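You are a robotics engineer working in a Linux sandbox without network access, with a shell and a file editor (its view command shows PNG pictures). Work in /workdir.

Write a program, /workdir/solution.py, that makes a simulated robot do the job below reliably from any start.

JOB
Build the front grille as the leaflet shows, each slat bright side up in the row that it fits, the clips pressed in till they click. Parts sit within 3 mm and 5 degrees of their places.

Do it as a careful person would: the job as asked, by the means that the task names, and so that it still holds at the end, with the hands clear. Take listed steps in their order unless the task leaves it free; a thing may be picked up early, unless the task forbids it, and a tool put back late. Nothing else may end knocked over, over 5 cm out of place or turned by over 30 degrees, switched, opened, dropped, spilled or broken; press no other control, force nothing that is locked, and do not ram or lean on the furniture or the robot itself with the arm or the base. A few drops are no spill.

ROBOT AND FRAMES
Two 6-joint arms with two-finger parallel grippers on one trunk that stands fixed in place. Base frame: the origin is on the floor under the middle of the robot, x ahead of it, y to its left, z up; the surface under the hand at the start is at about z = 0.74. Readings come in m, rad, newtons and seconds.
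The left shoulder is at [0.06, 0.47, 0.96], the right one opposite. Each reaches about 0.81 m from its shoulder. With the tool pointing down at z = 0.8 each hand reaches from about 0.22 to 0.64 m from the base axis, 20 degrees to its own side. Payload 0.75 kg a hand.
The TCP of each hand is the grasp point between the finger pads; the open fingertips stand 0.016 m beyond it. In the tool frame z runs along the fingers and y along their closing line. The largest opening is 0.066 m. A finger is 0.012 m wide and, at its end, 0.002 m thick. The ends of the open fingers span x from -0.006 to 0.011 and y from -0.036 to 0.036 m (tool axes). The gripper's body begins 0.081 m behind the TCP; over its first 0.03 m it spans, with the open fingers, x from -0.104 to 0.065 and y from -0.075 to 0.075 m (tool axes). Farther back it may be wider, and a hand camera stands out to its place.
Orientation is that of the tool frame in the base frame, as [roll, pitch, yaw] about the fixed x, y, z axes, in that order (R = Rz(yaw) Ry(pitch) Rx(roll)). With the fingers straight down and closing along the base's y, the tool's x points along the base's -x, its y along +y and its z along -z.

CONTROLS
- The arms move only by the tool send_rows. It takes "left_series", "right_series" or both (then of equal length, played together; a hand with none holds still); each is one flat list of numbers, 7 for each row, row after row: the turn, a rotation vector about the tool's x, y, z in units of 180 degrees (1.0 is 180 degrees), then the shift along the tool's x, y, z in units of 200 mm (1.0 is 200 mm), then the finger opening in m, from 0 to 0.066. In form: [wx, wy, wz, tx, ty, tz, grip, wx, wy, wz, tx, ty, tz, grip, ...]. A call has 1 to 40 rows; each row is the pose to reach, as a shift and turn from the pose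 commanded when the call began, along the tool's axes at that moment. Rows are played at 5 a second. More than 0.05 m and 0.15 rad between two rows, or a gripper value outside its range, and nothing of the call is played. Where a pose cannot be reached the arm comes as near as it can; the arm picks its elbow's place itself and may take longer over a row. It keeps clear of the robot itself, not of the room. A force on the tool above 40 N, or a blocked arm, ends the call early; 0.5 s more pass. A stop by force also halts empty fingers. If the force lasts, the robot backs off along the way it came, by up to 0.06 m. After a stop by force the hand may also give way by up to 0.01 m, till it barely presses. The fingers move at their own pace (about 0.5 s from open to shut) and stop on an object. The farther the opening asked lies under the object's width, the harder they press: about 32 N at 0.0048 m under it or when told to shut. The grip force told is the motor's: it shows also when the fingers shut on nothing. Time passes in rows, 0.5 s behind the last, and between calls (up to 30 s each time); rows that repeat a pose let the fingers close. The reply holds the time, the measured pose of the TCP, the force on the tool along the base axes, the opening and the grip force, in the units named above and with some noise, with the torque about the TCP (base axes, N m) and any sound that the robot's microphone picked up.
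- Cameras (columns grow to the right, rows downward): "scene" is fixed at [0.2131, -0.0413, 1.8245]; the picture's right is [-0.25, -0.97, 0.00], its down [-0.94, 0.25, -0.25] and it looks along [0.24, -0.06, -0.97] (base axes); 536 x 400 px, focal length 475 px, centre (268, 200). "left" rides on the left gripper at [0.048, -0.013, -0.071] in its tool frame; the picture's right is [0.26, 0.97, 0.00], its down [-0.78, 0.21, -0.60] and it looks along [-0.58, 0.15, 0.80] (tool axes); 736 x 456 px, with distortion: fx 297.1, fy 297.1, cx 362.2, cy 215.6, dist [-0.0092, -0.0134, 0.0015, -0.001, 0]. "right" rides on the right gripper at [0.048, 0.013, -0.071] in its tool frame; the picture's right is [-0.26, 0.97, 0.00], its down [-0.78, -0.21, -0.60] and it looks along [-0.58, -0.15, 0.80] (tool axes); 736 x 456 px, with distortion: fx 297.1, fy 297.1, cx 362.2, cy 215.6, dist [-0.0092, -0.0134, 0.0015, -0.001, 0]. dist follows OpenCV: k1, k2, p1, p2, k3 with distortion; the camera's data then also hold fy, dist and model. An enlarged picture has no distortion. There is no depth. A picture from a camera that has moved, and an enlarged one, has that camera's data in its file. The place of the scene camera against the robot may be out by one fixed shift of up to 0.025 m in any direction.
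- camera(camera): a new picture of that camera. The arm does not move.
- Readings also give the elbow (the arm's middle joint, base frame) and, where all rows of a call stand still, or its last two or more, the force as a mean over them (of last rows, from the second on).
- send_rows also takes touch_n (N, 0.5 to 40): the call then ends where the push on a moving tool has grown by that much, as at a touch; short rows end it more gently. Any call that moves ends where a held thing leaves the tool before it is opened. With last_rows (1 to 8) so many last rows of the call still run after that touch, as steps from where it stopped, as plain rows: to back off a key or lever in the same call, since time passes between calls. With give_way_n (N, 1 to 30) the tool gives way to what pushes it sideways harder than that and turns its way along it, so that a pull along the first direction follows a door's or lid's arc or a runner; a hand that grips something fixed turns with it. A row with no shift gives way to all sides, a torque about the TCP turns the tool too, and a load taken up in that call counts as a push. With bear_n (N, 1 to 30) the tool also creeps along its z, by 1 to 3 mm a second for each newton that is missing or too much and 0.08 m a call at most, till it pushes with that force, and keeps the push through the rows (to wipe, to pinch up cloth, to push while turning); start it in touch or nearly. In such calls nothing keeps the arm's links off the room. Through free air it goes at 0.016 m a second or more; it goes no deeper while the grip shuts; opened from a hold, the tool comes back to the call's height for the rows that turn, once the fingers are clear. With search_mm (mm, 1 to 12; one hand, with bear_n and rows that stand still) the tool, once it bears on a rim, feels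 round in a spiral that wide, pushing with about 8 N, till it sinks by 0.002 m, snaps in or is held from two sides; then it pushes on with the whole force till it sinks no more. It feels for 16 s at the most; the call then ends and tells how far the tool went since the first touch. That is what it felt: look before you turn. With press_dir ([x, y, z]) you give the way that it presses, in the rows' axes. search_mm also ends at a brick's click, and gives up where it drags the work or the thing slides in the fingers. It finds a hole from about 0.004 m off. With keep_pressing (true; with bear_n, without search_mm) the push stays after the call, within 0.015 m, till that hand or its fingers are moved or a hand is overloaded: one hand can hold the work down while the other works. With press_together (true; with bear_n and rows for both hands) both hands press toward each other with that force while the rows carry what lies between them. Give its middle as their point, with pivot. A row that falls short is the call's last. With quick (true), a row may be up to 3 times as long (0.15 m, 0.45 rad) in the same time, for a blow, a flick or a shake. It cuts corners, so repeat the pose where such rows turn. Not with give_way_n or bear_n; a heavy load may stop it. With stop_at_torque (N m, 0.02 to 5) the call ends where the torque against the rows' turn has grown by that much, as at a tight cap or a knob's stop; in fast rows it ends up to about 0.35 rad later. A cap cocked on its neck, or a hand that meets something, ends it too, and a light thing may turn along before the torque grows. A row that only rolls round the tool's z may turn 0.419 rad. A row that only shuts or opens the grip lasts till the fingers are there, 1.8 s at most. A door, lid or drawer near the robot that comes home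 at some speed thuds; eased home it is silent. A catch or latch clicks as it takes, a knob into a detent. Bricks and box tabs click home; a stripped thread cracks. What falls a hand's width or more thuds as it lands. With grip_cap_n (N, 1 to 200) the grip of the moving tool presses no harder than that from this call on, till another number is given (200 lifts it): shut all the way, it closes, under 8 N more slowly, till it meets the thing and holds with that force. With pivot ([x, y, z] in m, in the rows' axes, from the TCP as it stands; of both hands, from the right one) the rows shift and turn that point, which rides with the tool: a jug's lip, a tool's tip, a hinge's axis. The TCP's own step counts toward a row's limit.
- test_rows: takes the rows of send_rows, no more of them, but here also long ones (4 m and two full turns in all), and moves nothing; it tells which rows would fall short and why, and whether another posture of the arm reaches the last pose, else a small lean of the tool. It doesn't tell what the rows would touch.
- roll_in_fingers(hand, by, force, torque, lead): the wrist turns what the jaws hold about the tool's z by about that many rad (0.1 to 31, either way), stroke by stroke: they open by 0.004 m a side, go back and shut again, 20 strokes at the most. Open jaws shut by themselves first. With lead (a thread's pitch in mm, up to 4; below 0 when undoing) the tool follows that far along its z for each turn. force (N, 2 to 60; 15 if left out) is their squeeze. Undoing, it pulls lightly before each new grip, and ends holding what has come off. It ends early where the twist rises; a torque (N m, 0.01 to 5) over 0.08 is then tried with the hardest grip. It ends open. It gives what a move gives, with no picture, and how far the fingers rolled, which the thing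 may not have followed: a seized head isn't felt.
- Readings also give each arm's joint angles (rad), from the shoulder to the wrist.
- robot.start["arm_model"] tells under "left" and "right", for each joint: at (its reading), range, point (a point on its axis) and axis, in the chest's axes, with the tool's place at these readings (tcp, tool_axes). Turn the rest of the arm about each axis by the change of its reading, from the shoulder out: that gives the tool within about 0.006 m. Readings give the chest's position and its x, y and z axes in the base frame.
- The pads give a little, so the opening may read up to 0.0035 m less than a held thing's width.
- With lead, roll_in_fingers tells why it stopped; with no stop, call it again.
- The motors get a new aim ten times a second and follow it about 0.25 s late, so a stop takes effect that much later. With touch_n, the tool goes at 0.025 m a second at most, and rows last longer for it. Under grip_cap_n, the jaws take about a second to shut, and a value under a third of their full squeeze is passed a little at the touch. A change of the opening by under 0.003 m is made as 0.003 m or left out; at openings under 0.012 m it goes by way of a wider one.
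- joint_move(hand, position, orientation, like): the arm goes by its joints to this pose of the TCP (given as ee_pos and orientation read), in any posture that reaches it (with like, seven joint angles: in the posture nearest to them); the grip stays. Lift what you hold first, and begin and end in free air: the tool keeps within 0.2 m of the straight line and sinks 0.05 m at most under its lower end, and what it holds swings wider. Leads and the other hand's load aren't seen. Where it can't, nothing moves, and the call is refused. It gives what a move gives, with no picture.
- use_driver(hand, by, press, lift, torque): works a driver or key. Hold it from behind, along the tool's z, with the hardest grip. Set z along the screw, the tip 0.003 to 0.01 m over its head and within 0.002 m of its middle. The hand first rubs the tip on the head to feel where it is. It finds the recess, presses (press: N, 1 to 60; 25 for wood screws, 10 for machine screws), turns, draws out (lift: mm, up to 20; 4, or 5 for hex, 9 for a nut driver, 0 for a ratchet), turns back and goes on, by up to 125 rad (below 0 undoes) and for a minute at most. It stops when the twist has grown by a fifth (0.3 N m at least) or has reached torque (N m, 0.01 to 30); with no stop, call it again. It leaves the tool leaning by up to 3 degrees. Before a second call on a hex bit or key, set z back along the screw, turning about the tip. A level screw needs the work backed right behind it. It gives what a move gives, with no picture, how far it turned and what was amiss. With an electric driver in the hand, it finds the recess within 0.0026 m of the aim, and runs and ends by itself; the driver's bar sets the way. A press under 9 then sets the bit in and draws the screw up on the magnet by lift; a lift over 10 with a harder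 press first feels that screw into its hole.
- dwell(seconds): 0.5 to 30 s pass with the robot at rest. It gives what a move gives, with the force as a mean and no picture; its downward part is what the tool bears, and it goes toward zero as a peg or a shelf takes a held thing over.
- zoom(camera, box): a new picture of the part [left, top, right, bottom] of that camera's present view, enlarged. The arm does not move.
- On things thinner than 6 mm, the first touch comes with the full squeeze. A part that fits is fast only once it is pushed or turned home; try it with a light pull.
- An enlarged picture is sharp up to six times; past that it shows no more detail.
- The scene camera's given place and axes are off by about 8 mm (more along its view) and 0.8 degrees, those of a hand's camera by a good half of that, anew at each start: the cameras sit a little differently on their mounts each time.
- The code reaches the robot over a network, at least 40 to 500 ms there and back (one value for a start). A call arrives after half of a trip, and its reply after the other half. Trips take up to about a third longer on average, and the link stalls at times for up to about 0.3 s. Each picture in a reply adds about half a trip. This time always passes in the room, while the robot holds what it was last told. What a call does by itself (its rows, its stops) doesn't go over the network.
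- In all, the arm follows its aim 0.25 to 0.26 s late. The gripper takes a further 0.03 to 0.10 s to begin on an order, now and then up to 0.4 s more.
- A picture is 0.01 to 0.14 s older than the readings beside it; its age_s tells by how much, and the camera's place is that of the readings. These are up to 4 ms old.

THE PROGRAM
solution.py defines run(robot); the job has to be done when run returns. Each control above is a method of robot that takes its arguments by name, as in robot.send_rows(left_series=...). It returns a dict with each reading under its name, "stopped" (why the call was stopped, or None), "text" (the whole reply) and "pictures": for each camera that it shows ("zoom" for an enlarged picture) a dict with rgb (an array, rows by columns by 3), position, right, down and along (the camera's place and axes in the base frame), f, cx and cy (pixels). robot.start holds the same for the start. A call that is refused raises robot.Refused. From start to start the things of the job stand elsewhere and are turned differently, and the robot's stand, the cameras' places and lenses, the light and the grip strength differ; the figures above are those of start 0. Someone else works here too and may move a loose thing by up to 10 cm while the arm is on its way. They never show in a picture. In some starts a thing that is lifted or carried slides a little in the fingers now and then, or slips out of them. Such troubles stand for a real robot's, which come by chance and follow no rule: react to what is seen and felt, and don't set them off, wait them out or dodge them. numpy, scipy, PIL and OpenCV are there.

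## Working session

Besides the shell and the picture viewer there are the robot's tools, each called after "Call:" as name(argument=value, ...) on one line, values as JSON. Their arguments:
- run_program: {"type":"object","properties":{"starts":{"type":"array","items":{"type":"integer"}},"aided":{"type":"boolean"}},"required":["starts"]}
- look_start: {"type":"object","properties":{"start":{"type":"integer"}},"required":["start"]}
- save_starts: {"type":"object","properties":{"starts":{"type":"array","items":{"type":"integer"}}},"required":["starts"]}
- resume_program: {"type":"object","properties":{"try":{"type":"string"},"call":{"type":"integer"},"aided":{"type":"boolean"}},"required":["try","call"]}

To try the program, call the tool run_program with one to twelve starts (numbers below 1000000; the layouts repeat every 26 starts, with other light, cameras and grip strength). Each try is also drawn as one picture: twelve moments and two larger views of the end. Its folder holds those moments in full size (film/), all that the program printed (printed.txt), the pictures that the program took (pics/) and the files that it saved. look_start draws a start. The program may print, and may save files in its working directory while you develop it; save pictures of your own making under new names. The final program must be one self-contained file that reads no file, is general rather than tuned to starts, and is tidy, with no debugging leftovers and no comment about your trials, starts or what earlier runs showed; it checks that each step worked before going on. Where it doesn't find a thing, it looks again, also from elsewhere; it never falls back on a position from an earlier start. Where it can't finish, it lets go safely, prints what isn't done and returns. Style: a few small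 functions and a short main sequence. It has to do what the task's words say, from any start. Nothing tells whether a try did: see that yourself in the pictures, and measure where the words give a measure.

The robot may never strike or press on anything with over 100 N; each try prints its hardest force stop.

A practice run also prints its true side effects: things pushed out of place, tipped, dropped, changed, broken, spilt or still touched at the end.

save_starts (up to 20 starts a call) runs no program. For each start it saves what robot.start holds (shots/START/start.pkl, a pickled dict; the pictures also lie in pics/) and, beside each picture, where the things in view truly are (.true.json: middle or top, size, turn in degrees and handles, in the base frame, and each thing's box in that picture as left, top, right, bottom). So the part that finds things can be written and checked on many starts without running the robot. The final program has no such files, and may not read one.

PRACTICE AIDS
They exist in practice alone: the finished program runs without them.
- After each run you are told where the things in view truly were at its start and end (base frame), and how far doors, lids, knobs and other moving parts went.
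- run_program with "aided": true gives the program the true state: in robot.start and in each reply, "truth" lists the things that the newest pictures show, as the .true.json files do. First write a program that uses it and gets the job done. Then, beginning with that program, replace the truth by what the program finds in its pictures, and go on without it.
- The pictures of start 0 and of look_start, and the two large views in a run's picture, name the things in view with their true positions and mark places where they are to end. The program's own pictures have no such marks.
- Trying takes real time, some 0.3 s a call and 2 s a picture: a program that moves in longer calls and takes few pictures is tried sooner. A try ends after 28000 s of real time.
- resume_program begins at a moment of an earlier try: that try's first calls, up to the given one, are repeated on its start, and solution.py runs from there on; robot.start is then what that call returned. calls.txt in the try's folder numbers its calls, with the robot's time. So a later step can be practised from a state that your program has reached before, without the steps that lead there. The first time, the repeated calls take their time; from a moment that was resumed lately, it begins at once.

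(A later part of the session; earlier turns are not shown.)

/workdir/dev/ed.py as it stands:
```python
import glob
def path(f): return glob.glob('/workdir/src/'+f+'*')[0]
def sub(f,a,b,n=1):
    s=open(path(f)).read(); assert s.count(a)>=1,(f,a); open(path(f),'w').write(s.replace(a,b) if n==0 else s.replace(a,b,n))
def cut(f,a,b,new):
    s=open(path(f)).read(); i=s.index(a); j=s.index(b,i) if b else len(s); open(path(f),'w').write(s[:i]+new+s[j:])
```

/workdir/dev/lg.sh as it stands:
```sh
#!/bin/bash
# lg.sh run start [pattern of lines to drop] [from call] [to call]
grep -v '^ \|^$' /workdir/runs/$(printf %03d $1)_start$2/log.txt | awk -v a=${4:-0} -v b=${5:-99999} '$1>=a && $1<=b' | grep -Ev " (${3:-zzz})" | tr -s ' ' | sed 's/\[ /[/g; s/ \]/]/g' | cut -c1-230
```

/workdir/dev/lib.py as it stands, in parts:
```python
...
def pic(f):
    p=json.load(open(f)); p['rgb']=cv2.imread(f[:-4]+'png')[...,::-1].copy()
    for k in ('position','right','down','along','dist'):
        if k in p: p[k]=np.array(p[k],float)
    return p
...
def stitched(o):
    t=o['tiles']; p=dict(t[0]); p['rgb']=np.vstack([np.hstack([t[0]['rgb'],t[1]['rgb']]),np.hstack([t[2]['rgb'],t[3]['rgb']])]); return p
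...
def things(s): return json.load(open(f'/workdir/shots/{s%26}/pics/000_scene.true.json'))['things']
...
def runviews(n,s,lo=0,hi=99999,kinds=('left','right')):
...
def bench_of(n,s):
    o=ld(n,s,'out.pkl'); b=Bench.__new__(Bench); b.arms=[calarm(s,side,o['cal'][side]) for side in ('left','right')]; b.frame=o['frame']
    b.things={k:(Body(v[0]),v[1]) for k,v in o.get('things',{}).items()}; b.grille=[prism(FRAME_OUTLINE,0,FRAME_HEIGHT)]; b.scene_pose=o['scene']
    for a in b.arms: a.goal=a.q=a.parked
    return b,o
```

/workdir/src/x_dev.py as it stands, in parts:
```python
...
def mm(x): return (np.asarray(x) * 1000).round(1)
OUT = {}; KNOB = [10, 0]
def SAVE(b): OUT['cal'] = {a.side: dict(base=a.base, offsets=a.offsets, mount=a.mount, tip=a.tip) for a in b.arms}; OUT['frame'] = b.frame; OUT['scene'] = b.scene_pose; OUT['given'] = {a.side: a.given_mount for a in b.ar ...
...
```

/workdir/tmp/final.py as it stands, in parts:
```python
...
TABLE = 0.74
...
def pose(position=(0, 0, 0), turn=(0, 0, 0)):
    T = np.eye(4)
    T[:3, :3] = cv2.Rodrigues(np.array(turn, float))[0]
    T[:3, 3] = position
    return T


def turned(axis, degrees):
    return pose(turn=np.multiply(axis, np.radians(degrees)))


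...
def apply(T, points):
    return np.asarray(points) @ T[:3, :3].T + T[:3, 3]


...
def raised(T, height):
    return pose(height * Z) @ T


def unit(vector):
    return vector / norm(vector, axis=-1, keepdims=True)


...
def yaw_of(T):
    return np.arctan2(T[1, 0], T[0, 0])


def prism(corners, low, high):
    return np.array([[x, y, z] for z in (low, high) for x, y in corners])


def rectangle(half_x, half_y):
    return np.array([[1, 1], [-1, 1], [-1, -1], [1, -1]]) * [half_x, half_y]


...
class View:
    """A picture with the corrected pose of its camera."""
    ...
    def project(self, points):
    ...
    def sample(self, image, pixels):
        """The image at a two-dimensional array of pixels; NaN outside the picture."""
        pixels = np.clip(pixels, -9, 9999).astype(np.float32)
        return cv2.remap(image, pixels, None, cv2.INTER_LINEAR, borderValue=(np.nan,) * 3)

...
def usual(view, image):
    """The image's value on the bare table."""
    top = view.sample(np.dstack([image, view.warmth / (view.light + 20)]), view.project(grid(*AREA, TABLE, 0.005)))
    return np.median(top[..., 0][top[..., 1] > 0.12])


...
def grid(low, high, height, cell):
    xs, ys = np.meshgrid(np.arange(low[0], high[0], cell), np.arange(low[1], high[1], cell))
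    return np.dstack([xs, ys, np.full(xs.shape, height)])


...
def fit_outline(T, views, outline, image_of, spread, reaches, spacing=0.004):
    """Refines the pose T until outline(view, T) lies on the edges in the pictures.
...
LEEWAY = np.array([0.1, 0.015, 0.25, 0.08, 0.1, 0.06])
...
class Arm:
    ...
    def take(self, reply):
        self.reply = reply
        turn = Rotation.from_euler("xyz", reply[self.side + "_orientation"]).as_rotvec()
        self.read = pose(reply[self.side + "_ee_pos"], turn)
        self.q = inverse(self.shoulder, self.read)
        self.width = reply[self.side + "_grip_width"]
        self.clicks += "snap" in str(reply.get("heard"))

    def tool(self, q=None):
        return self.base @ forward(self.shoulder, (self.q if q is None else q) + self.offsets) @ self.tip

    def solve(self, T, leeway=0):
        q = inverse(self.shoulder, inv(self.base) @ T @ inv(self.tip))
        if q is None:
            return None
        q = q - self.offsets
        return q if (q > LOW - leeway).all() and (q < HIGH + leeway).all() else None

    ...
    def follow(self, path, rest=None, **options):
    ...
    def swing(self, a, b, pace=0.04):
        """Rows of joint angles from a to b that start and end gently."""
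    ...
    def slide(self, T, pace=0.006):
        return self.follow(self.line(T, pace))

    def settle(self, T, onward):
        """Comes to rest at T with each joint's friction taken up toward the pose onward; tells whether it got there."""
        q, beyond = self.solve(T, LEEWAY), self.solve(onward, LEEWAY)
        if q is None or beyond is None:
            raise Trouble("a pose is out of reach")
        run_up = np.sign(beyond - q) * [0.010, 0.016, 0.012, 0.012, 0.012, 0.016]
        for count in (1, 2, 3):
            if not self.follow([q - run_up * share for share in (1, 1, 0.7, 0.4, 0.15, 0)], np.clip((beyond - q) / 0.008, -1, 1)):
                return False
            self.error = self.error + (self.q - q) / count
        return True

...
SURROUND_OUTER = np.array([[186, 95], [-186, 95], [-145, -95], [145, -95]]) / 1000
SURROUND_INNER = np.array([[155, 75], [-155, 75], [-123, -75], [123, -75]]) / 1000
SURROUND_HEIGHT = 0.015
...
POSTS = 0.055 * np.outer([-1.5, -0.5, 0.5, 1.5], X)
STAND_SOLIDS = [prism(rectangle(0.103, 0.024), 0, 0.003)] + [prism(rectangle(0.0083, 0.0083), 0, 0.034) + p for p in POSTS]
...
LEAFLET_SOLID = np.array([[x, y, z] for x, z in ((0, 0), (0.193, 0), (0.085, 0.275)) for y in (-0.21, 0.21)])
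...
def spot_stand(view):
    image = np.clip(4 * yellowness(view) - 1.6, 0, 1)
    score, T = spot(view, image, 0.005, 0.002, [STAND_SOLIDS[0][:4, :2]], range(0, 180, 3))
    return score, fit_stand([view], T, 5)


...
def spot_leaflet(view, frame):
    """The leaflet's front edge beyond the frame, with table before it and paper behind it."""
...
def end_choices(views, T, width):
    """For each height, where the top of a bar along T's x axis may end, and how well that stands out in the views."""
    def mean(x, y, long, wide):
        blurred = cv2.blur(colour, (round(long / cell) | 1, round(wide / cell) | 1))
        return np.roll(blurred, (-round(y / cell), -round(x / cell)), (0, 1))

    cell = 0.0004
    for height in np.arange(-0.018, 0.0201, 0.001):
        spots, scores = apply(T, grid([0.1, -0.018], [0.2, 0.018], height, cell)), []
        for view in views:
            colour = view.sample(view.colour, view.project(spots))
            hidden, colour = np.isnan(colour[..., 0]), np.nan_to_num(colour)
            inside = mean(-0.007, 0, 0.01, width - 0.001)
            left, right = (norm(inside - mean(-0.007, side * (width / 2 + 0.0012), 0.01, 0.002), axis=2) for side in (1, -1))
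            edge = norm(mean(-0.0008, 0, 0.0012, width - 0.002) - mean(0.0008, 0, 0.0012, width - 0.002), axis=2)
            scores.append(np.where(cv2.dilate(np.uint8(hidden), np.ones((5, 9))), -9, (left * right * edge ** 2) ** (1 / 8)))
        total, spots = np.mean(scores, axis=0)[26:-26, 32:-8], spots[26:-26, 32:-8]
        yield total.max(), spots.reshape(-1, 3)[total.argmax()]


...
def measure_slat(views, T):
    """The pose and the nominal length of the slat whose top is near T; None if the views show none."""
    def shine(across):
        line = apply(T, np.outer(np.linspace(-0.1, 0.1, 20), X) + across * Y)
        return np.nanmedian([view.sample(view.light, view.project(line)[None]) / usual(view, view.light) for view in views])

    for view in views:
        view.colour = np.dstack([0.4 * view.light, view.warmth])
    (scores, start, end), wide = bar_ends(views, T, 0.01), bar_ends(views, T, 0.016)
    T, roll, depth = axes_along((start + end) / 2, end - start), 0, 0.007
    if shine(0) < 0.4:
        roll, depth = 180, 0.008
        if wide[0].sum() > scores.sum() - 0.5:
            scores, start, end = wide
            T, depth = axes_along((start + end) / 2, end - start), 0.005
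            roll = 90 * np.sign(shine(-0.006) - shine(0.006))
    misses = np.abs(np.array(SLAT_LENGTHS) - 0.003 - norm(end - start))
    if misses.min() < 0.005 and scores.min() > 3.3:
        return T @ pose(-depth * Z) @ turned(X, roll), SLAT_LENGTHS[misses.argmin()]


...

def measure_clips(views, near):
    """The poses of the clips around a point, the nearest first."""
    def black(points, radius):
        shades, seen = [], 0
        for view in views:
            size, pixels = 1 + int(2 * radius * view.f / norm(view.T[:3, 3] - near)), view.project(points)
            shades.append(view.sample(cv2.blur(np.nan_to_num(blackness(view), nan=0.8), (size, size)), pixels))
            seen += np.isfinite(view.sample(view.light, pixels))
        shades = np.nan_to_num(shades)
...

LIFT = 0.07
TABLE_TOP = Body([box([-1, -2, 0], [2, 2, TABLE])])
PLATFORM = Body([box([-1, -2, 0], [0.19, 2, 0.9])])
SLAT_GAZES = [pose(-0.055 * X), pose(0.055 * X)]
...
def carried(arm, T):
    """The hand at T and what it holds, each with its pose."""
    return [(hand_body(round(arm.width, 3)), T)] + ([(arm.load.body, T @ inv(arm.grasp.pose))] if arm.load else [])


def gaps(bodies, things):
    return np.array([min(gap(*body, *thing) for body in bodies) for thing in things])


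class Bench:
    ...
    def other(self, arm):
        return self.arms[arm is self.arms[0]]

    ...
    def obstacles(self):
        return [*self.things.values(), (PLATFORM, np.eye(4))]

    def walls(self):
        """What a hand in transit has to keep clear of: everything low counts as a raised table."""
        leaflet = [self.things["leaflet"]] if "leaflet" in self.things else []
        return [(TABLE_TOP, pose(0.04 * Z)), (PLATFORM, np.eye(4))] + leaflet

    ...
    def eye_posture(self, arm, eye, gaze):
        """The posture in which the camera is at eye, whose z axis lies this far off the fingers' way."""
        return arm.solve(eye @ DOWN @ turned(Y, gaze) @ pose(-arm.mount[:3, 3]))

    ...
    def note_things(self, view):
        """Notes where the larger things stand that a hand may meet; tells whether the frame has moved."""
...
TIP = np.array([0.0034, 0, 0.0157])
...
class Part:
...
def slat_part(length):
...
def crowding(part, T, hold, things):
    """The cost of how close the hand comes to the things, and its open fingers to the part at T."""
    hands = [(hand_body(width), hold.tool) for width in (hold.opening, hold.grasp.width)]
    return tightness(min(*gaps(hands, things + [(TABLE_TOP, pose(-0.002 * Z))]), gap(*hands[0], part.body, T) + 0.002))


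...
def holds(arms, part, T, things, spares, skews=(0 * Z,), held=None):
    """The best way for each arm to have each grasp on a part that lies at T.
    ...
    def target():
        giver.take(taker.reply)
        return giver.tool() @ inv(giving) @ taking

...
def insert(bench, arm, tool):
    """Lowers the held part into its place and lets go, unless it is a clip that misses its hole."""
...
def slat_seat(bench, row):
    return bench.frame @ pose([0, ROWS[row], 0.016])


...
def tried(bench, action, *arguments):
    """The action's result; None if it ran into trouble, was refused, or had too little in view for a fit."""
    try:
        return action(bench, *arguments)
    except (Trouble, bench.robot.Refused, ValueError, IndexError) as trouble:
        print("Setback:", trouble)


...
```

```bash
cd /workdir; dev/lg.sh 64 1044 '' 200 262 | cut -c1-260; echo ------; dev/lg.sh 64 1032 'settle' 195 395 | cut -c1-240
```

```text
206 low -0.1 -5.3,-2.3,18.6 -0.0,-0.5,14.0 0.3,3.0,11.6 -5.6,2.0,11.7 -5.8,0.7,12.2 0.3,0.2,8.1 0.8,0.7,4.6 -1.7,0.0,5.3 -2.4,-0.8,5.9 -0.1,0.4,0.1 -0.0,0.2,1.2 -0.1,0.5,-0.1
219 frame 0.9 [0.7 -0.6 5.8]
219 shine 1.16 [4.3 4.7 3.2 3.5]
219 slat 315.6 0 22.5 3.2
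219 SEATED [-1. -0.8 -0.5 -0. -3.2 -5.1]
219 ===== slat 3 0
224 things 1.0 [-0.7 0.6 -4.6] [0.85 0.54 0.54]
230 shine 1.04 [5.2 4.8 4.5 4.3]
230 slat 304.8 0 25.5 -3.3
230 plan 12.3 l [33. 0. -4.6] 24 c5.3 0.022; l [33. 0. -4.6] 24 c7.0 0.019;
233 take tilt 24 roll 0 skew 0
238 settle [-0.5 1.6 -0.9 6.1 -0. -5.7]
239 miss [0.1 0.1 -0.3] 0.3
240 grip 200 8.9 29.8 541.3
240 closed left 8.9 10.0 [-0.2 -1.3 0. 4.8 -0.1 3.6]
241 plan 6.8 l [32.8 0. -4.4] 24 c0.0 None; l [32.8 0. -4.4] 24 c6.8 0.019;
241 TROUBLE there is no free way for the left arm 
254 frame 0.77 [-0.8 1.1 -5.1]
254 shine 0.19 [2.7 2.5 2.8 2.7]
254 slat 334.4 90.0 33.0 0.0
254 SEATED None
254 ===== slat 3 1
259 things 1.0 [0.1 -0.5 0.5] [0.85 0.54 0.64]
------
195 frame 0.91 [1.7 -1.5 -3.9]
195 shine 0.99 [4.9 4.8 3.8 3.6]
195 slat 315.2 0 22.5 3.2
195 SEATED [-0.4 -0.4 -0.5 0. -3.2 2.5]
195 ===== slat 3 0
200 things 1.0 [-0.6 -0.4 4.5] [0.8 0.74 0.52]
206 shine 0.27 [5.3 5.6 5.3 5.8]
206 slat 306.0 90.0 10.0 0.0
206 plan 14.0 l [35. -2.8 -0.] 90 c2.8 0.028; r [1. 0. -4.9] 11 c0.0 None; r [1. 0. -4.9] 11 c3.1 0.019;
209 take tilt 0 roll 0 skew 0
215 miss [1.3 -0.2 -1.1] 1.7
216 grip 200 14.8 26.8 457.6
216 closed left 14.8 16.0 [-1.5 -1.1 1. 4.2 -1.1 -4.2]
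217 plan 11.1 l [33.5 -1.8 -0.] 90 c0.0 None; r [1. 0. -4.9] 11 c0.0 None; r [1. 0. -4.9] 11 c3.1 0.019;
218 STOP send_rows stopped in row 7 (left hand): the held thing left the tool; the commanded pose is now the measured one
218 TROUBLE the left arm was stopped: stopped in row 7 (left hand): the held thing left the tool; the commanded pose is now the measured one 
227 frame 0.87 [0.1 0.1 1.9]
227 shine 0.16 [4.9 2.9 4.7 3.1]
227 slat 348.2 90.0 33.5 -14.4
227 SEATED None
227 ===== slat 3 1
232 things 0.94 [-0.7 -0.5 2.7] [0.8 0.72 0.52]
238 shine 0.25 [5.4 5.3 5. 5.]
238 slat 306.0 180 10.0 0.0
238 plan 48.1 l [0. 0. 5.] 180 c30.5 0.022; r [34.4 2.7 -0.] 90 c0.0 None; l [0. 0. -5.] 0 c0.0 None; l [0. 0. -5.] 0 c0.5 0.019;
241 TROUBLE cannot convert float NaN to integer Error Traceback (most recent call last):
249 frame 0.9 [-0.3 -0. 0.2]
249 shine 0.16 [5.1 2.9 4.9 3.1]
249 slat 347.8 90.0 34.0 -17.2
249 SEATED None
249 ===== slat 3 2
254 things 0.94 [-0.5 -0.5 2.5] [0.8 0.75 0.52]
260 shine 0.27 [5.4 5.4 5. 5.]
260 slat 305.6 180 10.0 0.0
260 plan 49.2 l [0. 0. 5.] 180 c31.6 0.022; r [34.4 2.7 -0.] 90 c0.0 None; l [0. 0. -5.] 0 c0.0 None; l [0. 0. -5.] 0 c0.5 0.019;
263 take tilt 0 roll 0 skew 0
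269 miss [2.4 -0.3 -3.] 3.8
274 miss [-0.4 1.3 -2.8] 2.9
279 miss [-2.9 1.2 -2.9] 4.1
284 miss [0.9 -0.9 -2.7] 2.9
285 grip 200 14.8 27.2 618.5
285 closed left 14.8 10.0 [-0.3 -1.2 2.8 0.9 1.9 0.3]
287 TROUBLE the fingers did not get hold of the part 
295 frame 0.84 [0.3 -0.1 0.3]
295 shine 0.16 [4.7 2.9 4.5 3.1]
295 slat 355.7 90.0 31.0 0.0
295 SEATED None
295 ===== slat 3 3
300 things 0.94 [-0.7 -0.4 2.2] [0.8 0.74 0.52]
306 shine 0.26 [5.4 5.3 5.1 5.1]
306 slat 304.8 180 11.0 0.0
306 plan 43.0 l [-35. 0. 5.] 180 c25.4 0.022; r [34.4 2.7 -0.] 90 c0.0 None; l [0. 0. -5.] 0 c0.0 None; l [0. 0. -5.] 0 c0.5 0.019;
309 take tilt 0 roll 0 skew 0
315 miss [-1. -1.1 -2.] 2.3
320 miss [-0.8 0.1 -1.8] 2.0
321 grip 200 14.8 26.7 701.0
321 closed left 14.8 10.0 [0.8 -0.1 1.8 -0.9 -0.4 6.1]
323 TROUBLE the fingers did not get hold of the part 
331 frame 0.81 [-0.3 0.4 -0.2]
331 shine 0.17 [4.6 3. 4.4 3.1]
331 slat 358.1 90.0 31.0 0.0
331 SEATED None
331 ===== slat 3 4
336 things 0.95 [-0.4 -0.8 2.3] [0.8 0.74 0.52]
342 shine 0.26 [5.3 5.3 5.1 5.1]
342 slat 306.8 90.0 9.0 0.0
342 plan 15.4 l [0. 2.8 -0.] 90 c3.3 0.028; r [-34. 0. -4.9] 11 c0.0 None; r [-34. 0. -4.9] 11 c2.9 0.019;
345 take tilt 0 roll 0 skew 0
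351 miss [0.1 -0.5 -0.2] 0.3
352 grip 200 14.8 26.9 777.0
352 closed left 14.8 16.0 [0.1 0.6 0.1 -1.2 7.4 0.7]
353 plan 12.1 l [0.1 2.7 -0.] 90 c0.0 None; r [-34. 0. -4.9] 11 c0.0 None; r [-34. 0. -4.9] 11 c2.9 0.019;
363 miss [-0.5 0.4 1.5] 1.1
364 grip 200 9.0 27.5 817.7
364 closed right 9.0 10.0 [-0. -0.1 -1. -0.2 -1.2 -1.8]
367 plan 5.0 r [-33.8 0. -5.9] 11 c0.0 None; r [-33.8 0. -5.9] 11 c5.0 0.019;
383 low 0.8 -5.1,0.3,19.7 2.7,0.5,17.9 3.2,1.1,14.6 -2.2,3.4,13.3 -2.2,1.9,11.9 -0.6,0.5,11.7 -0.5,0.7,9.0 -2.2,1.6,4.2 -2.7,2.0,2.2 -2.0,1.8,1.1 -1.8,1.9,1.3 -2.2,2.3,0.8
395 frame 0.9 [1.9 2.9 -2.1]
395 shine 0.95 [5.2 4.8 4. 3.6]
395 slat 301.6 0 24.0 0.0
395 SEATED [1.2 -0.6 1. -0. 0. 1.3]
395 ===== slat 4 0
```

```bash
cd /workdir; cat dev/lib.py | head -80; cat dev/m49.py; cat dev/m14.py; cat dev/lg.sh; cat mk.sh
```

```text
import glob,json,pickle,time,sys,os
for f in sorted(glob.glob('/workdir/src/[a-w]_*.py')): exec(compile(open(f).read(),f,'exec'))
exec(open('/workdir/src/x_dev.py').read())
from u import mont,gam,rd,ld
def pic(f):
    p=json.load(open(f)); p['rgb']=cv2.imread(f[:-4]+'png')[...,::-1].copy()
    for k in ('position','right','down','along','dist'):
        if k in p: p[k]=np.array(p[k],float)
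    return p
def pics(n,s,kind='*'): return [pic(f) for f in sorted(glob.glob(rd(n,s)+f'/pics/*_{kind}.json')) if 'true' not in f]
class Fake:
    def __init__(s,start): s.start=pickle.load(open(f'/workdir/shots/{start%26}/start.pkl','rb')); s.queue=[]
    def camera(s,camera): return {'pictures':{camera:s.queue.pop(0)}}
    def zoom(s,camera,box): return {'pictures':{'zoom':s.queue.pop(0)}}
def asview(arm,p): arm.robot.queue=[p]; return arm.look()
def draw(view,T,outline,im=None,col=(0,255,0),spacing=0.004):
    im=gam(np.nan_to_num(view.rgb)).copy() if im is None else im
    P,_=along(*outline(view,T),spacing)
    for u in view.project(apply(T,P)):
        if abs(u).max()<5000: cv2.circle(im,(int(round(u[0])),int(round(u[1]))),1,col,-1)
    return im
def stitched(o):
    t=o['tiles']; p=dict(t[0]); p['rgb']=np.vstack([np.hstack([t[0]['rgb'],t[1]['rgb']]),np.hstack([t[2]['rgb'],t[3]['rgb']])]); return p
def survey(s): return ld(15 if s<12 else 16,s,'out.pkl')
def things(s): return json.load(open(f'/workdir/shots/{s%26}/pics/000_scene.true.json'))['things']
def calarm(s,side,c):
    a=Arm(Fake(s),side); a.base,a.offsets,a.mount,a.tip=c['base'],c['offsets'],c['mount'],c['tip']; return a
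def runarm(n,s,side,c):
    f=Fake(s); f.start['pictures'][side]=pics(n,s,side)[0]; a=Arm(f,side); a.base,a.offsets,a.mount,a.tip=c['base'],c['offsets'],c['mount'],c['tip']; return a
def runviews(n,s,lo=0,hi=99999,kinds=('left','right')):
    "calibrated hand views of a run, by call number"
    o=ld(n,s,'out.pkl'); files=sorted((f for f in glob.glob(rd(n,s)+'/pics/*.json') if 'true' not in f),key=lambda f:int(os.path.basename(f).split('_')[0]))
    calls=[(i+1,e) for i,e in enumerate(o['log']) if e[0] in('camera','zoom')]; files=files[len(files)-len(calls):]; out=[]
    for (c,e),f in zip(calls,files):
        side=e[1]['camera']
        if lo<=c<=hi and side in kinds:
            p=pic(f)
            if side=='scene': v=View(p,o['scene'])
            else:
                a=calarm(s,side,o['cal'][side]); a.given_mount=o['given'][side] if 'given' in o else a.given_mount
                a.take(next(x[2] for x in o['log'][c-1::-1] if side+'_grip_width' in x[2])); v=asview(a,p); v.tool=v.T@inv(a.mount)
            v.call,v.side,v.pic=c,side,p; out.append(v)
    return out,o
def rect(v,T,lo,hi,z,cell):
    return np.nan_to_num(v.sample(v.rgb,v.project(apply(T,grid(lo,hi,z,cell)))))[::-1]
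def bench_of(n,s):
    o=ld(n,s,'out.pkl'); b=Bench.__new__(Bench); b.arms=[calarm(s,side,o['cal'][side]) for side in ('left','right')]; b.frame=o['frame']
    b.things={k:(Body(v[0]),v[1]) for k,v in o.get('things',{}).items()}; b.grille=[prism(FRAME_OUTLINE,0,FRAME_HEIGHT)]; b.scene_pose=o['scene']
    for a in b.arms: a.goal=a.q=a.parked
    return b,o
from lib import *
def bench_at(n,s,call):
    b,o=bench_of(n,s); vs,_=runviews(n,s,call-80,call,('scene',))
    t=[v.pic for v in vs if v.pic['f']<1500][-4:]
    b.scene=View(stitched({'tiles':t}),o['scene']); b.note_things(b.scene); b.grille[1:]=[prism(SURROUND_OUTER,0,0.04),*HEADS]; return b,o
def lying(p,z): return axes_along(np.array(p)/1000+TABLE*Z,-np.array(z))@turned(Y,-90)
def show(b,T,k=8):
    things=b.obstacles()+around_clip(b,T,[])
    for h in sorted(takes_of(b.arms,clip_part(),T,things),key=lambda h:h.cost)[:k]:
        q=h.arm.solve(h.tool,LEEWAY); rel=inv(T)@h.tool@inv(h.grasp.pose)
        print(h.arm.side[0],mm(apply(h.grasp.pose,TIP)),'lean',int(np.degrees(np.arccos(-h.grasp.pose[2,2]))),'cost %.1f'%h.cost,'crowd %.1f'%crowding(clip_part(),T,h,things),'open',h.opening,'tilt',int(np.degrees(np.arccos(-h.tool[2,2]))),'roll',int(np.degrees(np.arcsin(h.tool[2,1]))),'skew',int(np.degrees(np.arccos(rel[2,2].clip(-1,1)))),q[[1,2,4]].round(2))
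if __name__=='__main__':
    b,o=bench_at(57,1017,961); show(b,lying([649.5,11.9,8.9],[-0.97,0.11,0.23])); print()
    b,o=bench_at(57,1018,788); show(b,lying([648.4,26.8,7.8],[0.77,0.6,0.22])); print()
    for i in range(799,803): print(o['log'][i][0],len(o['log'][i][1].get('left_series',[]))//7,o['log'][i][2]['text'][-330:])
from lib import *
ims=[]
for n,s,c in eval(sys.argv[1]):
    v=runviews(n,s,c,c,('left','right','scene'))[0][0]; im=cv2.resize(gam(v.rgb),(533,330)); cv2.putText(im,f'{n} {s} {c}',(5,20),0,0.6,(255,0,0),2); ims.append(im)
while len(ims)%3: ims.append(ims[0]*0)
cv2.imwrite('/workdir/tmp/m.png',np.vstack([np.hstack(ims[i:i+3]) for i in range(0,len(ims),3)])[...,::-1])
#!/bin/bash
# lg.sh run start [pattern of lines to drop] [from call] [to call]
grep -v '^ \|^$' /workdir/runs/$(printf %03d $1)_start$2/log.txt | awk -v a=${4:-0} -v b=${5:-99999} '$1>=a && $1<=b' | grep -Ev " (${3:-zzz})" | tr -s ' ' | sed 's/\[ /[/g; s/ \]/]/g' | cut -c1-230
#!/bin/bash
cd /workdir/src; cat [a-w]_*.py x_dev.py x_$1.py > ../solution.py; python3 -c "import ast;ast.parse(open('../solution.py').read())"
```

```bash
cd /workdir; grep -h -B1 -E "^[0-9]+ slat [0-9.]+ (180|-?90)" runs/06*/log.txt runs/05*/log.txt | grep -v '^--' | paste - - | awk '{print}' | tr -s ' ' | awk '{ if ($0 !~ /slat 3[4-9]/) print }' | cut -c1-120 | sort -k11,11 | head -120
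```

```text
210 shine 0.22 [2.8 2.5 3. 2.7]	210 slat 335.6 -90.0 32.0 0.0
232 shine 0.23 [2.7 2.4 3. 2.7]	232 slat 337.6 -90.0 29.5 -3.0
239 shine 0.09 [2.5 2.4 2.6 2.7]	239 slat 336.4 -90.0 31.0 -0.0
303 shine 0.12 [2.8 2.6 3. 2.7]	303 slat 330.4 -90.0 26.0 -6.1
322 shine 0.08 [2.6 2.6 2.7 2.8]	322 slat 329.2 -90.0 27.0 -0.0
306 shine 0.26 [5.4 5.3 5.1 5.1]	306 slat 304.8 180 11.0 0.0
285 shine 0.25 [5.2 4.9 5.3 5. ]	285 slat 294.0 -90.0 10.0 0.0
260 shine 0.27 [5.4 5.4 5. 5. ]	260 slat 305.6 180 10.0 0.0
238 shine 0.25 [5.4 5.3 5. 5. ]	238 slat 306.0 180 10.0 0.0
255 shine 0.2 [2.9 2.8 3. 3. ]	255 slat 338.4 -90.0 29.0 -0.0
233 shine 0.16 [2.7 2.7 2.9 3. ]	233 slat 339.3 90.0 30.0 -0.0
206 shine 0.27 [5.3 5.6 5.3 5.8]	206 slat 306.0 90.0 10.0 0.0
254 shine 0.19 [2.7 2.5 2.8 2.7]	254 slat 334.4 90.0 33.0 0.0
274 shine 0.12 [2.6 2.9 2.9 3.2]	274 slat 329.0 90.0 29.0 0.0
342 shine 0.26 [5.3 5.3 5.1 5.1]	342 slat 306.8 90.0 9.0 0.0
```

```bash
cd /workdir; cat > dev/m70.py <<'E'
from m49 import *
b,o=bench_of(64,1044)
vs,_=runviews(64,1044,219,230,('scene',))
t=[v.pic for v in vs if v.pic['f']<1500][-4:]
b.scene=View(stitched({'tiles':t}),o['scene']); b.note_things(b.scene)
print({k:(v[1][:3,3],np.degrees(yaw_of(v[1]))) for k,v in b.things.items()}, b.frame[:3,3], np.degrees(yaw_of(b.frame)))
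for i in range(236,246): print(i+1,o['log'][i][0],o['log'][i][2].get('left_ee_pos'),o['log'][i][2].get('left_orientation'), o['log'][i][2].get('left_joint angles'))
cv2.imwrite('/workdir/tmp/m.png',gam(b.scene.rgb)[...,::-1])
E
cd dev; python3 m70.py; cd ..; dev/lg.sh 64 1044 'settle' 254 310
```

```text
{'stand': (array([ 0.5685, -0.1281,  0.74  ]), np.float64(71.97256533467983)), 'leaflet': (array([ 0.6818, -0.0786,  0.74  ]), np.float64(-10.0)), 'rest': (array([0.436, 0.178, 0.74 ]), np.float64(177.0))} [ 0.382  -0.1436  0.74  ] -88.64527385379716
237 send_rows [0.4006, 0.1116, 0.7947] [-3.121, -0.421, -0.07] [0.942, 0.59, 0.0, 1.705, -0.56, 0.661, -1.848]
238 send_rows [0.4004, 0.1089, 0.7957] [-3.128, -0.426, -0.064] [0.948, 0.592, 0.0, 1.703, -0.567, 0.658, -1.836]
239 send_rows [0.3999, 0.1104, 0.7672] [-3.121, -0.424, -0.07] [0.948, 0.653, 0.0, 1.707, -0.616, 0.607, -1.778]
240 send_rows [0.4001, 0.1092, 0.767] [-3.128, -0.426, -0.069] [0.948, 0.654, 0.0, 1.707, -0.618, 0.6, -1.777]
241 send_rows [0.3988, 0.1106, 0.8366] [-3.117, -0.417, -0.071] [0.948, 0.506, 0.0, 1.686, -0.499, 0.756, -1.929]
242 send_rows [0.3991, 0.1103, 0.8371] [-3.119, -0.419, -0.072] [0.948, 0.504, 0.0, 1.686, -0.497, 0.756, -1.929]
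243 send_rows [0.4916, 0.3691, 0.8272] [3.12, -0.434, -3.131] [0.199, 0.778, 0.0, 1.216, 0.066, 1.578, 0.19]
244 send_rows [0.4894, 0.3691, 0.7587] [3.119, -0.442, -3.133] [0.201, 0.899, 0.0, 1.236, 0.068, 1.445, 0.18]
245 send_rows [0.4903, 0.369, 0.7586] [3.121, -0.438, -3.133] [0.201, 0.899, 0.0, 1.236, 0.068, 1.44, 0.18]
246 send_rows [0.4895, 0.3689, 0.828] [3.121, -0.445, -3.137] [0.201, 0.777, 0.0, 1.22, 0.068, 1.587, 0.187]
254 frame 0.77 [-0.8 1.1 -5.1]
254 shine 0.19 [2.7 2.5 2.8 2.7]
254 slat 334.4 90.0 33.0 0.0
254 SEATED None
254 ===== slat 3 1
259 things 1.0 [0.1 -0.5 0.5] [0.85 0.54 0.64]
265 shine 0.86 [4.8 4.5 4.4 4.]
265 slat 302.0 0 16.0 0.0
265 plan 13.0 l [33. 0. -4.6] 24 c6.3 0.022; l [33. 0. -4.6] 24 c6.7 0.019;
268 take tilt 24 roll 0 skew 0
274 miss [0.3 -0.4 -0.8] 0.9
275 grip 200 8.9 30.3 629.4
275 closed left 8.9 10.0 [-0.1 -0.4 0.7 2.6 -1.8 0.7]
276 plan 5.4 l [33.1 0. -4.] 24 c0.0 None; l [33.1 0. -4.] 24 c5.4 0.019;
292 low 0.6 -3.1,-1.5,19.1 2.3,-0.9,16.0 3.3,2.0,14.9 -1.8,0.8,16.7 -2.2,-1.5,16.9 1.6,0.7,6.8 2.2,1.1,4.9 0.1,-0.1,8.1 -0.6,-0.6,9.5 1.8,0.8,0.6 1.9,0.7,1.3 2.0,0.8,0.6
305 frame 0.7 [0.1 -0.4 4.3]
305 shine 1.05 [4.5 4.3 3.4 3.2]
305 slat 300.0 0 25.5 -3.3
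305 SEATED [0.4 -0.4 2.5 -0. 3.3 0.]
305 ===== slat 4 0
310 things 0.99 [0.3 -1. -0.] [0.85 0.53 0.64]
```

```bash
cd /workdir; cat > dev/m71.py <<'E'
from m49 import *
b,o=bench_of(64,1044)
vs,_=runviews(64,1044,219,230,('scene',))
t=[v.pic for v in vs if v.pic['f']<1500][-4:]
b.scene=View(stitched({'tiles':t}),o['scene']); b.note_things(b.scene)
arm=b.arms[0]; arm.take(o['log'][240][2]); arm.goal=arm.q
part=slat_part(0.306); arm.load=part
g=[g for g in part.grasps if abs(apply(g.pose,TIP)[0]-0.033)<0.002 and g.width==0.01 and abs(g.pose[2,2]+np.cos(np.radians(24)))<0.01]
g=[x for x in g if abs((arm.tool()@inv(x.pose))[2,2]-1)<0.05][0]; arm.grasp=g
puts=holds([arm],part,slat_seat(b,2),b.obstacles(),[0.009],held=g)
q=arm.solve(raised(puts[0].tool,LIFT),LEEWAY); print(arm.goal,q)
things, ends = b.walls() + carried(b.other(arm), b.other(arm).tool()), [arm.tool(arm.goal), arm.tool(q)]
needed = np.min([gaps(carried(arm, T), things) for T in ends], axis=0).clip(max=0.025) - 0.002
print(needed)
for rise, back in ((0, 0), (0.04, 0.01), (0.08, 0.04), (0.14, 0.02), (0.06, 0.1), (0.14, 0.1), (0.2, 0.15)):
    vias = [arm.solve(pose(rise * Z + back * unit((arm.shoulder - T[:3, 3]) * [1, 1, 0])) @ T) for T in ends]
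    stops = [arm.goal] + [via for via in vias if via is not None and rise] + [q]
    path = [row for a, c in zip(stops, stops[1:]) for row in arm.swing(a, c)]
    print(rise,back,[v is not None for v in vias],np.min([gaps(carried(arm, arm.tool(row)), things) - needed for row in path],axis=0))
E
cd dev; python3 m71.py
```

```text
[-0.9475  0.506   1.6851  0.496   0.7573  1.9287] [-0.9709  1.0393  0.6797 -0.2378  1.1005 -2.4949]
[0.023 0.023 0.023 0.023]
0 0 [True, True] [-0.1129  0.0108  0.0121  0.628 ]
0.04 0.01 [True, True] [-0.0712  0.0071  0.008   0.6213]
0.08 0.04 [True, True] [-0.03   -0.0099  0.0113  0.6256]
0.14 0.02 [True, False] [-0.0367  0.0088  0.0111  0.628 ]
0.06 0.1 [True, True] [-0.0496 -0.0494  0.0076  0.628 ]
0.14 0.1 [True, True] [ 0.015  -0.0491  0.009   0.6268]
0.2 0.15 [True, True] [ 0.015  -0.0262  0.0154  0.6255]
```

```bash
cd /workdir; sed -i 's/(0.14, 0.1), (0.2, 0.15)):/(0.14, 0.1), (0.2, 0.15), (0.14, 0.06), (0.17,0.07), (0.2, 0.09), (0.24,0.12)):/' dev/m71.py; cd dev; python3 m71.py | tail -4; cd ..; grep -l "no free way" runs/*/log.txt; grep -h -B1 -E "^[0-9]+ slat (27[5-9]|28|29|30|31|32|33[0-2])[0-9.]* (180|-?90)" runs/*/log.txt | grep -v '^--' | paste - - | tr -s ' ' | cut -c1-120 | wc -l;  grep -H -B1 -E "^[0-9]+ slat (27[5-9]|28|29|30|31|32|33[0-2])[0-9.]* (180|-?90)" runs/*/log.txt | grep -v '^--' | paste - - | tr -s ' ' | sed 's/runs\///; s/\/log.txt//g; s/runs\/[0-9_a-z]*//' | cut -c1-130
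```

```text
0.14 0.06 [True, True] [ 0.015  -0.023   0.0098  0.6216]
0.17 0.07 [True, True] [ 0.015  -0.026   0.0092  0.6192]
0.2 0.09 [True, True] [ 0.015  -0.0188  0.0089  0.6192]
0.24 0.12 [True, True] [0.015  0.0086 0.0138 0.6192]
runs/057_start1018/log.txt
runs/064_start1044/log.txt
32
025_start17-241 things 1.0 [-0.5 0.2 -1.1] [0.88 0.8 0.59]	:247 slat 298.3 90.0 29.0 [29. 29. 33. 35.] [30. 32. 36. 32.] 9.8 -2.8
025_start17-274 slat 325.4 0 91.0 [29. 31. 27. 24.] [25. 25. 26. 22.] 21.6 -20.4	:280 slat 298.7 90.0 31.0 [31. 32. 32. 29.] [34. 
025_start17-285 things 1.0 [-0.5 0.2 -1.1] [0.88 0.83 0.59]	:291 slat 298.8 90.0 29.0 [29. 29. 34. 30.] [30. 32. 35. 32.] 9.2 -1.2
025_start17-318 slat 325.1 0 94.0 [28. 36. 27. 26.] [24. 29. 26. 25.] 20.2 -47.4	:324 slat 299.3 90.0 29.0 [28. 30. 29. 27.] [31. 
025_start17-329 things 1.0 [-0.5 0.2 -1.1] [0.88 0.87 0.59]	:335 slat 298.0 90.0 27.0 [26. 30. 30. 31.] [26. 32. 32. 32.] 10.1 -1.
025_start17-362 slat 325.7 0 90.0 [28. 33. 26. 23.] [24. 26. 25. 23.] 19.8 -48.8	:368 slat 298.4 90.0 29.0 [28. 32. 29. 29.] [30. 
025_start18-178 things 1.0 [-0.3 -0.8 2.4] [0.83 0.55 0.57]	:184 slat 310.4 90.0 32.0 [34. 31. 33. 27.] [36. 35. 37. 31.] 9.5 0.8
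025_start18-216 things 1.0 [-0.3 -0.8 2.3] [0.83 0.55 0.57]	:222 slat 311.2 90.0 29.0 [28. 30. 30. 26.] [30. 34. 34. 31.] 9.0 2.9
025_start18-260 things 1.0 [-0.3 -0.8 2.3] [0.83 0.54 0.57]	:266 slat 309.7 90.0 33.0 [33. 31. 34. 27.] [35. 35. 38. 31.] 10.4 0.2
029_start1-304 shine 0.21 [2.6 2.6 2.8 2.9]	:304 slat 313.3 -90.0 25.0 19.2
029_start10-246 shine 0.17 [2.8 2.5 2.8 2.8]	:246 slat 296.8 90.0 21.5 -3.4
029_start18-175 shine 0.28 [5.7 5.4 6. 5.8]	:175 slat 306.4 90.0 9.5 -3.3
029_start18-259 shine 0.16 [3. 2.8 3. 3.1]	:259 slat 321.8 -90.0 27.5 -52.8
029_start18-288 shine 0.23 [2.9 2.8 3. 3.1]	:288 slat 316.6 -90.0 30.5 -60.0
029_start18-319 shine 0.24 [3. 2.8 3.1 3.1]	:319 slat 312.9 90.0 32.0 -76.7
037_start29-342 shine 0.06 [2.5 2.5 2.8 2.9]	:342 slat 303.1 -90.0 35.5 82.5
037_start29-373 shine 0.14 [2.4 3.1 2.8 3.1]	:373 slat 304.1 90.0 34.0 92.1
037_start43-283 shine 0.26 [5.8 5.7 6.2 5.9]	:283 slat 292.4 -90.0 11.5 3.4
037_start49-615 shine 0.1 [2.4 2.5 2.8 3.2]	:615 slat 314.8 -90.0 34.5 85.8
037_start49-646 shine 0.19 [2.5 3.2 2.7 3.3]	:646 slat 313.6 -90.0 33.0 70.1
043_start135-357 shine 0.21 [2.6 3.1 2.9 3.1]	:357 slat 323.5 -90.0 35.0 80.4
045_start116-393 shine 0.08 [2.8 2.9 3. 3.1]	:393 slat 328.4 -90.0 28.0 -0.0
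047_start122-199 shine 0.26 [5.3 5.4 5.5 5.7]	:199 slat 304.8 90.0 10.5 3.3
057_start1018-322 shine 0.08 [2.6 2.6 2.7 2.8]	:322 slat 329.2 -90.0 27.0 -0.0
057_start1022-274 shine 0.12 [2.6 2.9 2.9 3.2]	:274 slat 329.0 90.0 29.0 0.0
064_start1027-303 shine 0.12 [2.8 2.6 3. 2.7]	:303 slat 330.4 -90.0 26.0 -6.1
064_start1031-285 shine 0.25 [5.2 4.9 5.3 5. ]	:285 slat 294.0 -90.0 10.0 0.0
064_start1032-206 shine 0.27 [5.3 5.6 5.3 5.8]	:206 slat 306.0 90.0 10.0 0.0
064_start1032-238 shine 0.25 [5.4 5.3 5. 5. ]	:238 slat 306.0 180 10.0 0.0
064_start1032-260 shine 0.27 [5.4 5.4 5. 5. ]	:260 slat 305.6 180 10.0 0.0
064_start1032-306 shine 0.26 [5.4 5.3 5.1 5.1]	:306 slat 304.8 180 11.0 0.0
064_start1032-342 shine 0.26 [5.3 5.3 5.1 5.1]	:342 slat 306.8 90.0 9.0 0.0
```

```bash
cd /workdir; python3 - <<'E'
import sys; sys.path.insert(0,'dev')
from ed import *
sub('e_',"        if wide[0].sum() > scores.sum() - 0.5:\n","        if wide[0].sum() > scores.sum() - 0.5 or T[2, 3] < TABLE + 0.0135:  # on its side\n")
sub('f_',"        for rise, back in ((0, 0), (0.04, 0.01), (0.08, 0.04), (0.14, 0.02), (0.06, 0.1), (0.14, 0.1), (0.2, 0.15)):\n","        for rise, back in DETOURS:\n")
sub('f_',"LIFT = 0.07\n","LIFT = 0.07\nDETOURS = [(0, 0), (0.04, 0.01), (0.08, 0.04), (0.14, 0.02), (0.06, 0.1), (0.14, 0.1), (0.2, 0.15), (0.25, 0.12)]\n")
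sub('i_',"bench.robot.Refused, ValueError, IndexError)","bench.robot.Refused, ValueError, IndexError, cv2.error)")
E
python3 dev/final.py tmp/final.py; awk 'length>120 {print FILENAME": "FNR": "length": "$0}' src/[a-w]_*.py | grep -v 'LOG(' 
```

```text
unused: []
undefined: []
1896 lines; 20 over 120
src/c_arm.py: 11: 123: FINGER_SIDE = np.array([[-1.5, 15.7], [8.3, 15.7], [17.3, -30], [7.8, -30], [2.1, -1.6], [-8.4, -30], [-18.9, -30]]) / 1000
src/c_arm.py: 150: 130:             if not self.follow([q - run_up * share for share in (1, 1, 0.7, 0.4, 0.15, 0)], np.clip((beyond - q) / 0.008, -1, 1)):
src/c_arm.py: 161: 127:             if not (self.slide(start) and self.settle(start, pose(way) @ start) and self.slide(pose(shift) @ target(), 0.005)):
src/e_parts.py: 12: 123: STAND_SOLIDS = [prism(rectangle(0.103, 0.024), 0, 0.003)] + [prism(rectangle(0.0083, 0.0083), 0, 0.034) + p for p in POSTS]
src/e_parts.py: 94: 122:         yield from ((T[:3, 3], not blank) for score, T in itertools.islice(matches, 6) if score > 0.45 and T[0, 3] > 0.24)
src/e_parts.py: 120: 125:             left, right = (norm(inside - mean(-0.007, side * (width / 2 + 0.0012), 0.01, 0.002), axis=2) for side in (1, -1))
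src/e_parts.py: 122: 125:             scores.append(np.where(cv2.dilate(np.uint8(hidden), np.ones((5, 9))), -9, (left * right * edge ** 2) ** (1 / 8)))
src/e_parts.py: 138: 124:         return np.nanmedian([view.sample(view.light, view.project(line)[None]) / usual(view, view.light) for view in views])
src/e_parts.py: 158: 121:     outer, inner = (np.insert(corners, 2, SURROUND_HEIGHT, axis=1) for corners in (SURROUND_OUTER[::-1], SURROUND_INNER))
src/e_parts.py: 182: 130:         return fit_outline(guess @ pose(-0.005 * Z), views, outline, redness, [0.003] * 3 + [tilt, tilt, 0], (8, 4, 3, 3), 0.0015)
src/e_parts.py: 184: 124:     spots = np.vstack([grid(near[:2] - 0.045, near[:2] + 0.045, TABLE + z, 0.0015) for z in np.arange(0.006, 0.044, 0.002)])
src/e_parts.py: 220: 124:     spots = np.vstack([grid(near[:2] - 0.025, near[:2] + 0.025, TABLE + z, 0.0015) for z in np.arange(0.01, 0.052, 0.0015)])
src/f_bench.py: 60: 121:         things, ends = self.walls() + carried(self.other(arm), self.other(arm).tool()), [arm.tool(arm.goal), arm.tool(q)]
src/f_bench.py: 101: 122:             paths = [[self.eye_posture(arm, above @ shift @ turned(Z, spin) @ pose(distance * Z), 15) for shift in shifts]
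src/f_bench.py: 118: 133:         for arm, tilt, way, spin, gaze in itertools.product(self.arms, (17, 30, 42), range(0, 360, 30), range(0, 360, 45), (15, 33)):
src/f_bench.py: 204: 121:         found = {"stand": (spot_stand(view), STAND_SOLIDS), "leaflet": (spot_leaflet(view, self.frame), [LEAFLET_SOLID]),
src/g_plan.py: 98: 121:             ends = [arm.solve(raised(tool, height), leeway) if tool[2, 2] < -0.55 else None for height in (-0.005, LIFT)]
src/g_plan.py: 103: 121:                 options.append((grasp.cost + strain + awry, tool, grasp.width + norm(skew) * (0.006 if wide else 0.014)))
src/g_plan.py: 110: 123:                     best = min(best, hold._replace(cost=hold.cost + crowding(part, T, hold, things)), key=lambda h: h.cost)
src/g_plan.py: 140: 127:             tools = [(arm, T @ tool @ pose(-back * Z)) for arm, tool in ((giver.arm, a), (taker.arm, b)) for back in (0, 0.06)]
```

```bash
cd /workdir; python3 - <<'E'
import sys; sys.path.insert(0,'dev')
from ed import *
sub('c_',"[2.1, -1.6], [-8.4, -30], [-18.9, -30]]) / 1000","\n                        [2.1, -1.6], [-8.4, -30], [-18.9, -30]]) / 1000")
sub('c_',"[7.8, -30], \n","[7.8, -30],\n")
sub('c_',"""        for count in (1, 2, 3):
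            if not self.follow([q - run_up * share for share in (1, 1, 0.7, 0.4, 0.15, 0)], np.clip((beyond - q) / 0.008, -1, 1)):
""","""        path = [q - run_up * share for share in (1, 1, 0.7, 0.4, 0.15, 0)]
        for count in (1, 2, 3):
            if not self.follow(path, np.clip((beyond - q) / 0.008, -1, 1)):
""")
sub('c_',"""            if not (self.slide(start) and self.settle(start, pose(way) @ start) and self.slide(pose(shift) @ target(), 0.005)):
""","""            ready = self.slide(start) and self.settle(start, pose(way) @ start)
            if not (ready and self.slide(pose(shift) @ target(), 0.005)):
""")
sub('e_',"STAND_SOLIDS = [prism(rectangle(0.103, 0.024), 0, 0.003)] + [prism(rectangle(0.0083, 0.0083), 0, 0.034) + p for p in POSTS]",
"STAND_SOLIDS = [prism(rectangle(0.103, 0.024), 0, 0.003),\n                *(prism(rectangle(0.0083, 0.0083), 0, 0.034) + post for post in POSTS)]")
sub('e_',"""        yield from ((T[:3, 3], not blank) for score, T in itertools.islice(matches, 6) if score > 0.45 and T[0, 3] > 0.24)
""","""        for score, T in itertools.islice(matches, 6):
            if score > 0.45 and T[0, 3] > 0.24:
                yield T[:3, 3], not blank
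""")
sub('e_',"    cell = 0.0004\n    for height","    cell, beside = 0.0004, width / 2 + 0.0012\n    for height")
sub('e_',"side * (width / 2 + 0.0012), 0.01","side * beside, 0.01")
sub('e_',"""            scores.append(np.where(cv2.dilate(np.uint8(hidden), np.ones((5, 9))), -9, (left * right * edge ** 2) ** (1 / 8)))
""","""            scores.append(np.where(cv2.dilate(hidden, np.ones((5, 9))), -9, (left * right * edge ** 2) ** (1 / 8)))
""")
sub('e_',"hidden, colour = np.isnan(colour[..., 0]), np.nan_to_num(colour)","hidden, colour = np.uint8(np.isnan(colour[..., 0])), np.nan_to_num(colour)")
sub('e_',"""        line = apply(T, np.outer(np.linspace(-0.1, 0.1, 20), X) + across * Y)
        return np.nanmedian([view.sample(view.light, view.project(line)[None]) / usual(view, view.light) for view in views])
""","""        line = apply(T, np.outer(np.linspace(-0.1, 0.1, 20), X) + across * Y)[None]
        return np.nanmedian([view.sample(view.light, view.project(line)) / usual(view, view.light) for view in views])
""")
sub('e_',"""    outer, inner = (np.insert(corners, 2, SURROUND_HEIGHT, axis=1) for corners in (SURROUND_OUTER[::-1], SURROUND_INNER))
""","""    outer, inner = (np.insert(rim, 2, SURROUND_HEIGHT, axis=1) for rim in (SURROUND_OUTER[::-1], SURROUND_INNER))
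""")
sub('e_',"""        return fit_outline(guess @ pose(-0.005 * Z), views, outline, redness, [0.003] * 3 + [tilt, tilt, 0], (8, 4, 3, 3), 0.0015)
""","""        spread = [0.003, 0.003, 0.003, tilt, tilt, 0]
        return fit_outline(guess @ pose(-0.005 * Z), views, outline, redness, spread, (8, 4, 3, 3), 0.0015)
""")
sub('e_',"""    spots = np.vstack([grid(near[:2] - 0.045, near[:2] + 0.045, TABLE + z, 0.0015) for z in np.arange(0.006, 0.044, 0.002)])
""","""    spots = spots_around(near, 0.045, np.arange(0.006, 0.044, 0.002))
""")
sub('e_',"""    spots = np.vstack([grid(near[:2] - 0.025, near[:2] + 0.025, TABLE + z, 0.0015) for z in np.arange(0.01, 0.052, 0.0015)])
""","""    spots = spots_around(near, 0.025, np.arange(0.01, 0.052, 0.0015))
""")
sub('e_',"def measure_clips(views, near):","""def spots_around(point, reach, heights):
    return np.vstack([grid(point[:2] - reach, point[:2] + reach, TABLE + height, 0.0015) for height in heights])


def measure_clips(views, near):""")
sub('f_',"""        things, ends = self.walls() + carried(self.other(arm), self.other(arm).tool()), [arm.tool(arm.goal), arm.tool(q)]
""","""        things = self.walls() + carried(self.other(arm), self.other(arm).tool())
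        ends = [arm.tool(arm.goal), arm.tool(q)]
""")
sub('f_',"""            paths = [[self.eye_posture(arm, above @ shift @ turned(Z, spin) @ pose(distance * Z), 15) for shift in shifts]
                     for spin in (90, -90)]
""","""            paths = [[self.eye_posture(arm, above @ shift @ turned(Z, spin) @ pose(distance * Z), 15)
                      for shift in shifts] for spin in (90, -90)]
""")
sub('f_',"""        for arm, tilt, way, spin, gaze in itertools.product(self.arms, (17, 30, 42), range(0, 360, 30), range(0, 360, 45), (15, 33)):
""","""        for arm, tilt, way, spin, gaze in itertools.product(
                self.arms, (17, 30, 42), range(0, 360, 30), range(0, 360, 45), (15, 33)):
""")
sub('f_',"""        found = {"stand": (spot_stand(view), STAND_SOLIDS), "leaflet": (spot_leaflet(view, self.frame), [LEAFLET_SOLID]),
""","""        found = {"stand": (spot_stand(view), STAND_SOLIDS),
                 "leaflet": (spot_leaflet(view, self.frame), [LEAFLET_SOLID]),
""")
sub('g_',"""            ends = [arm.solve(raised(tool, height), leeway) if tool[2, 2] < -0.55 else None for height in (-0.005, LIFT)]
""","""            ends = [arm.solve(raised(tool, z), leeway) if tool[2, 2] < -0.55 else None for z in (-0.005, LIFT)]
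""")
sub('g_',"""                options.append((grasp.cost + strain + awry, tool, grasp.width + norm(skew) * (0.006 if wide else 0.014)))
""","""                width = grasp.width + norm(skew) * (0.006 if wide else 0.014)
                options.append((grasp.cost + strain + awry, tool, width))
""")
sub('g_',"""                    best = min(best, hold._replace(cost=hold.cost + crowding(part, T, hold, things)), key=lambda h: h.cost)
""","""                    hold = hold._replace(cost=hold.cost + crowding(part, T, hold, things))
                    best = min(best, hold, key=lambda hold: hold.cost)
""")
sub('g_',"""            tools = [(arm, T @ tool @ pose(-back * Z)) for arm, tool in ((giver.arm, a), (taker.arm, b)) for back in (0, 0.06)]
""","""            tools = [(arm, T @ tool @ pose(-back * Z))
                     for arm, tool in ((giver.arm, a), (taker.arm, b)) for back in (0, 0.06)]
""")
sub('x_dev',"; KNOB = [10, 0]","")
E
python3 dev/final.py tmp/final.py; ./mk.sh full; cp -r src old/src_065
```

```text
unused: []
undefined: []
1913 lines; 0 over 120
```

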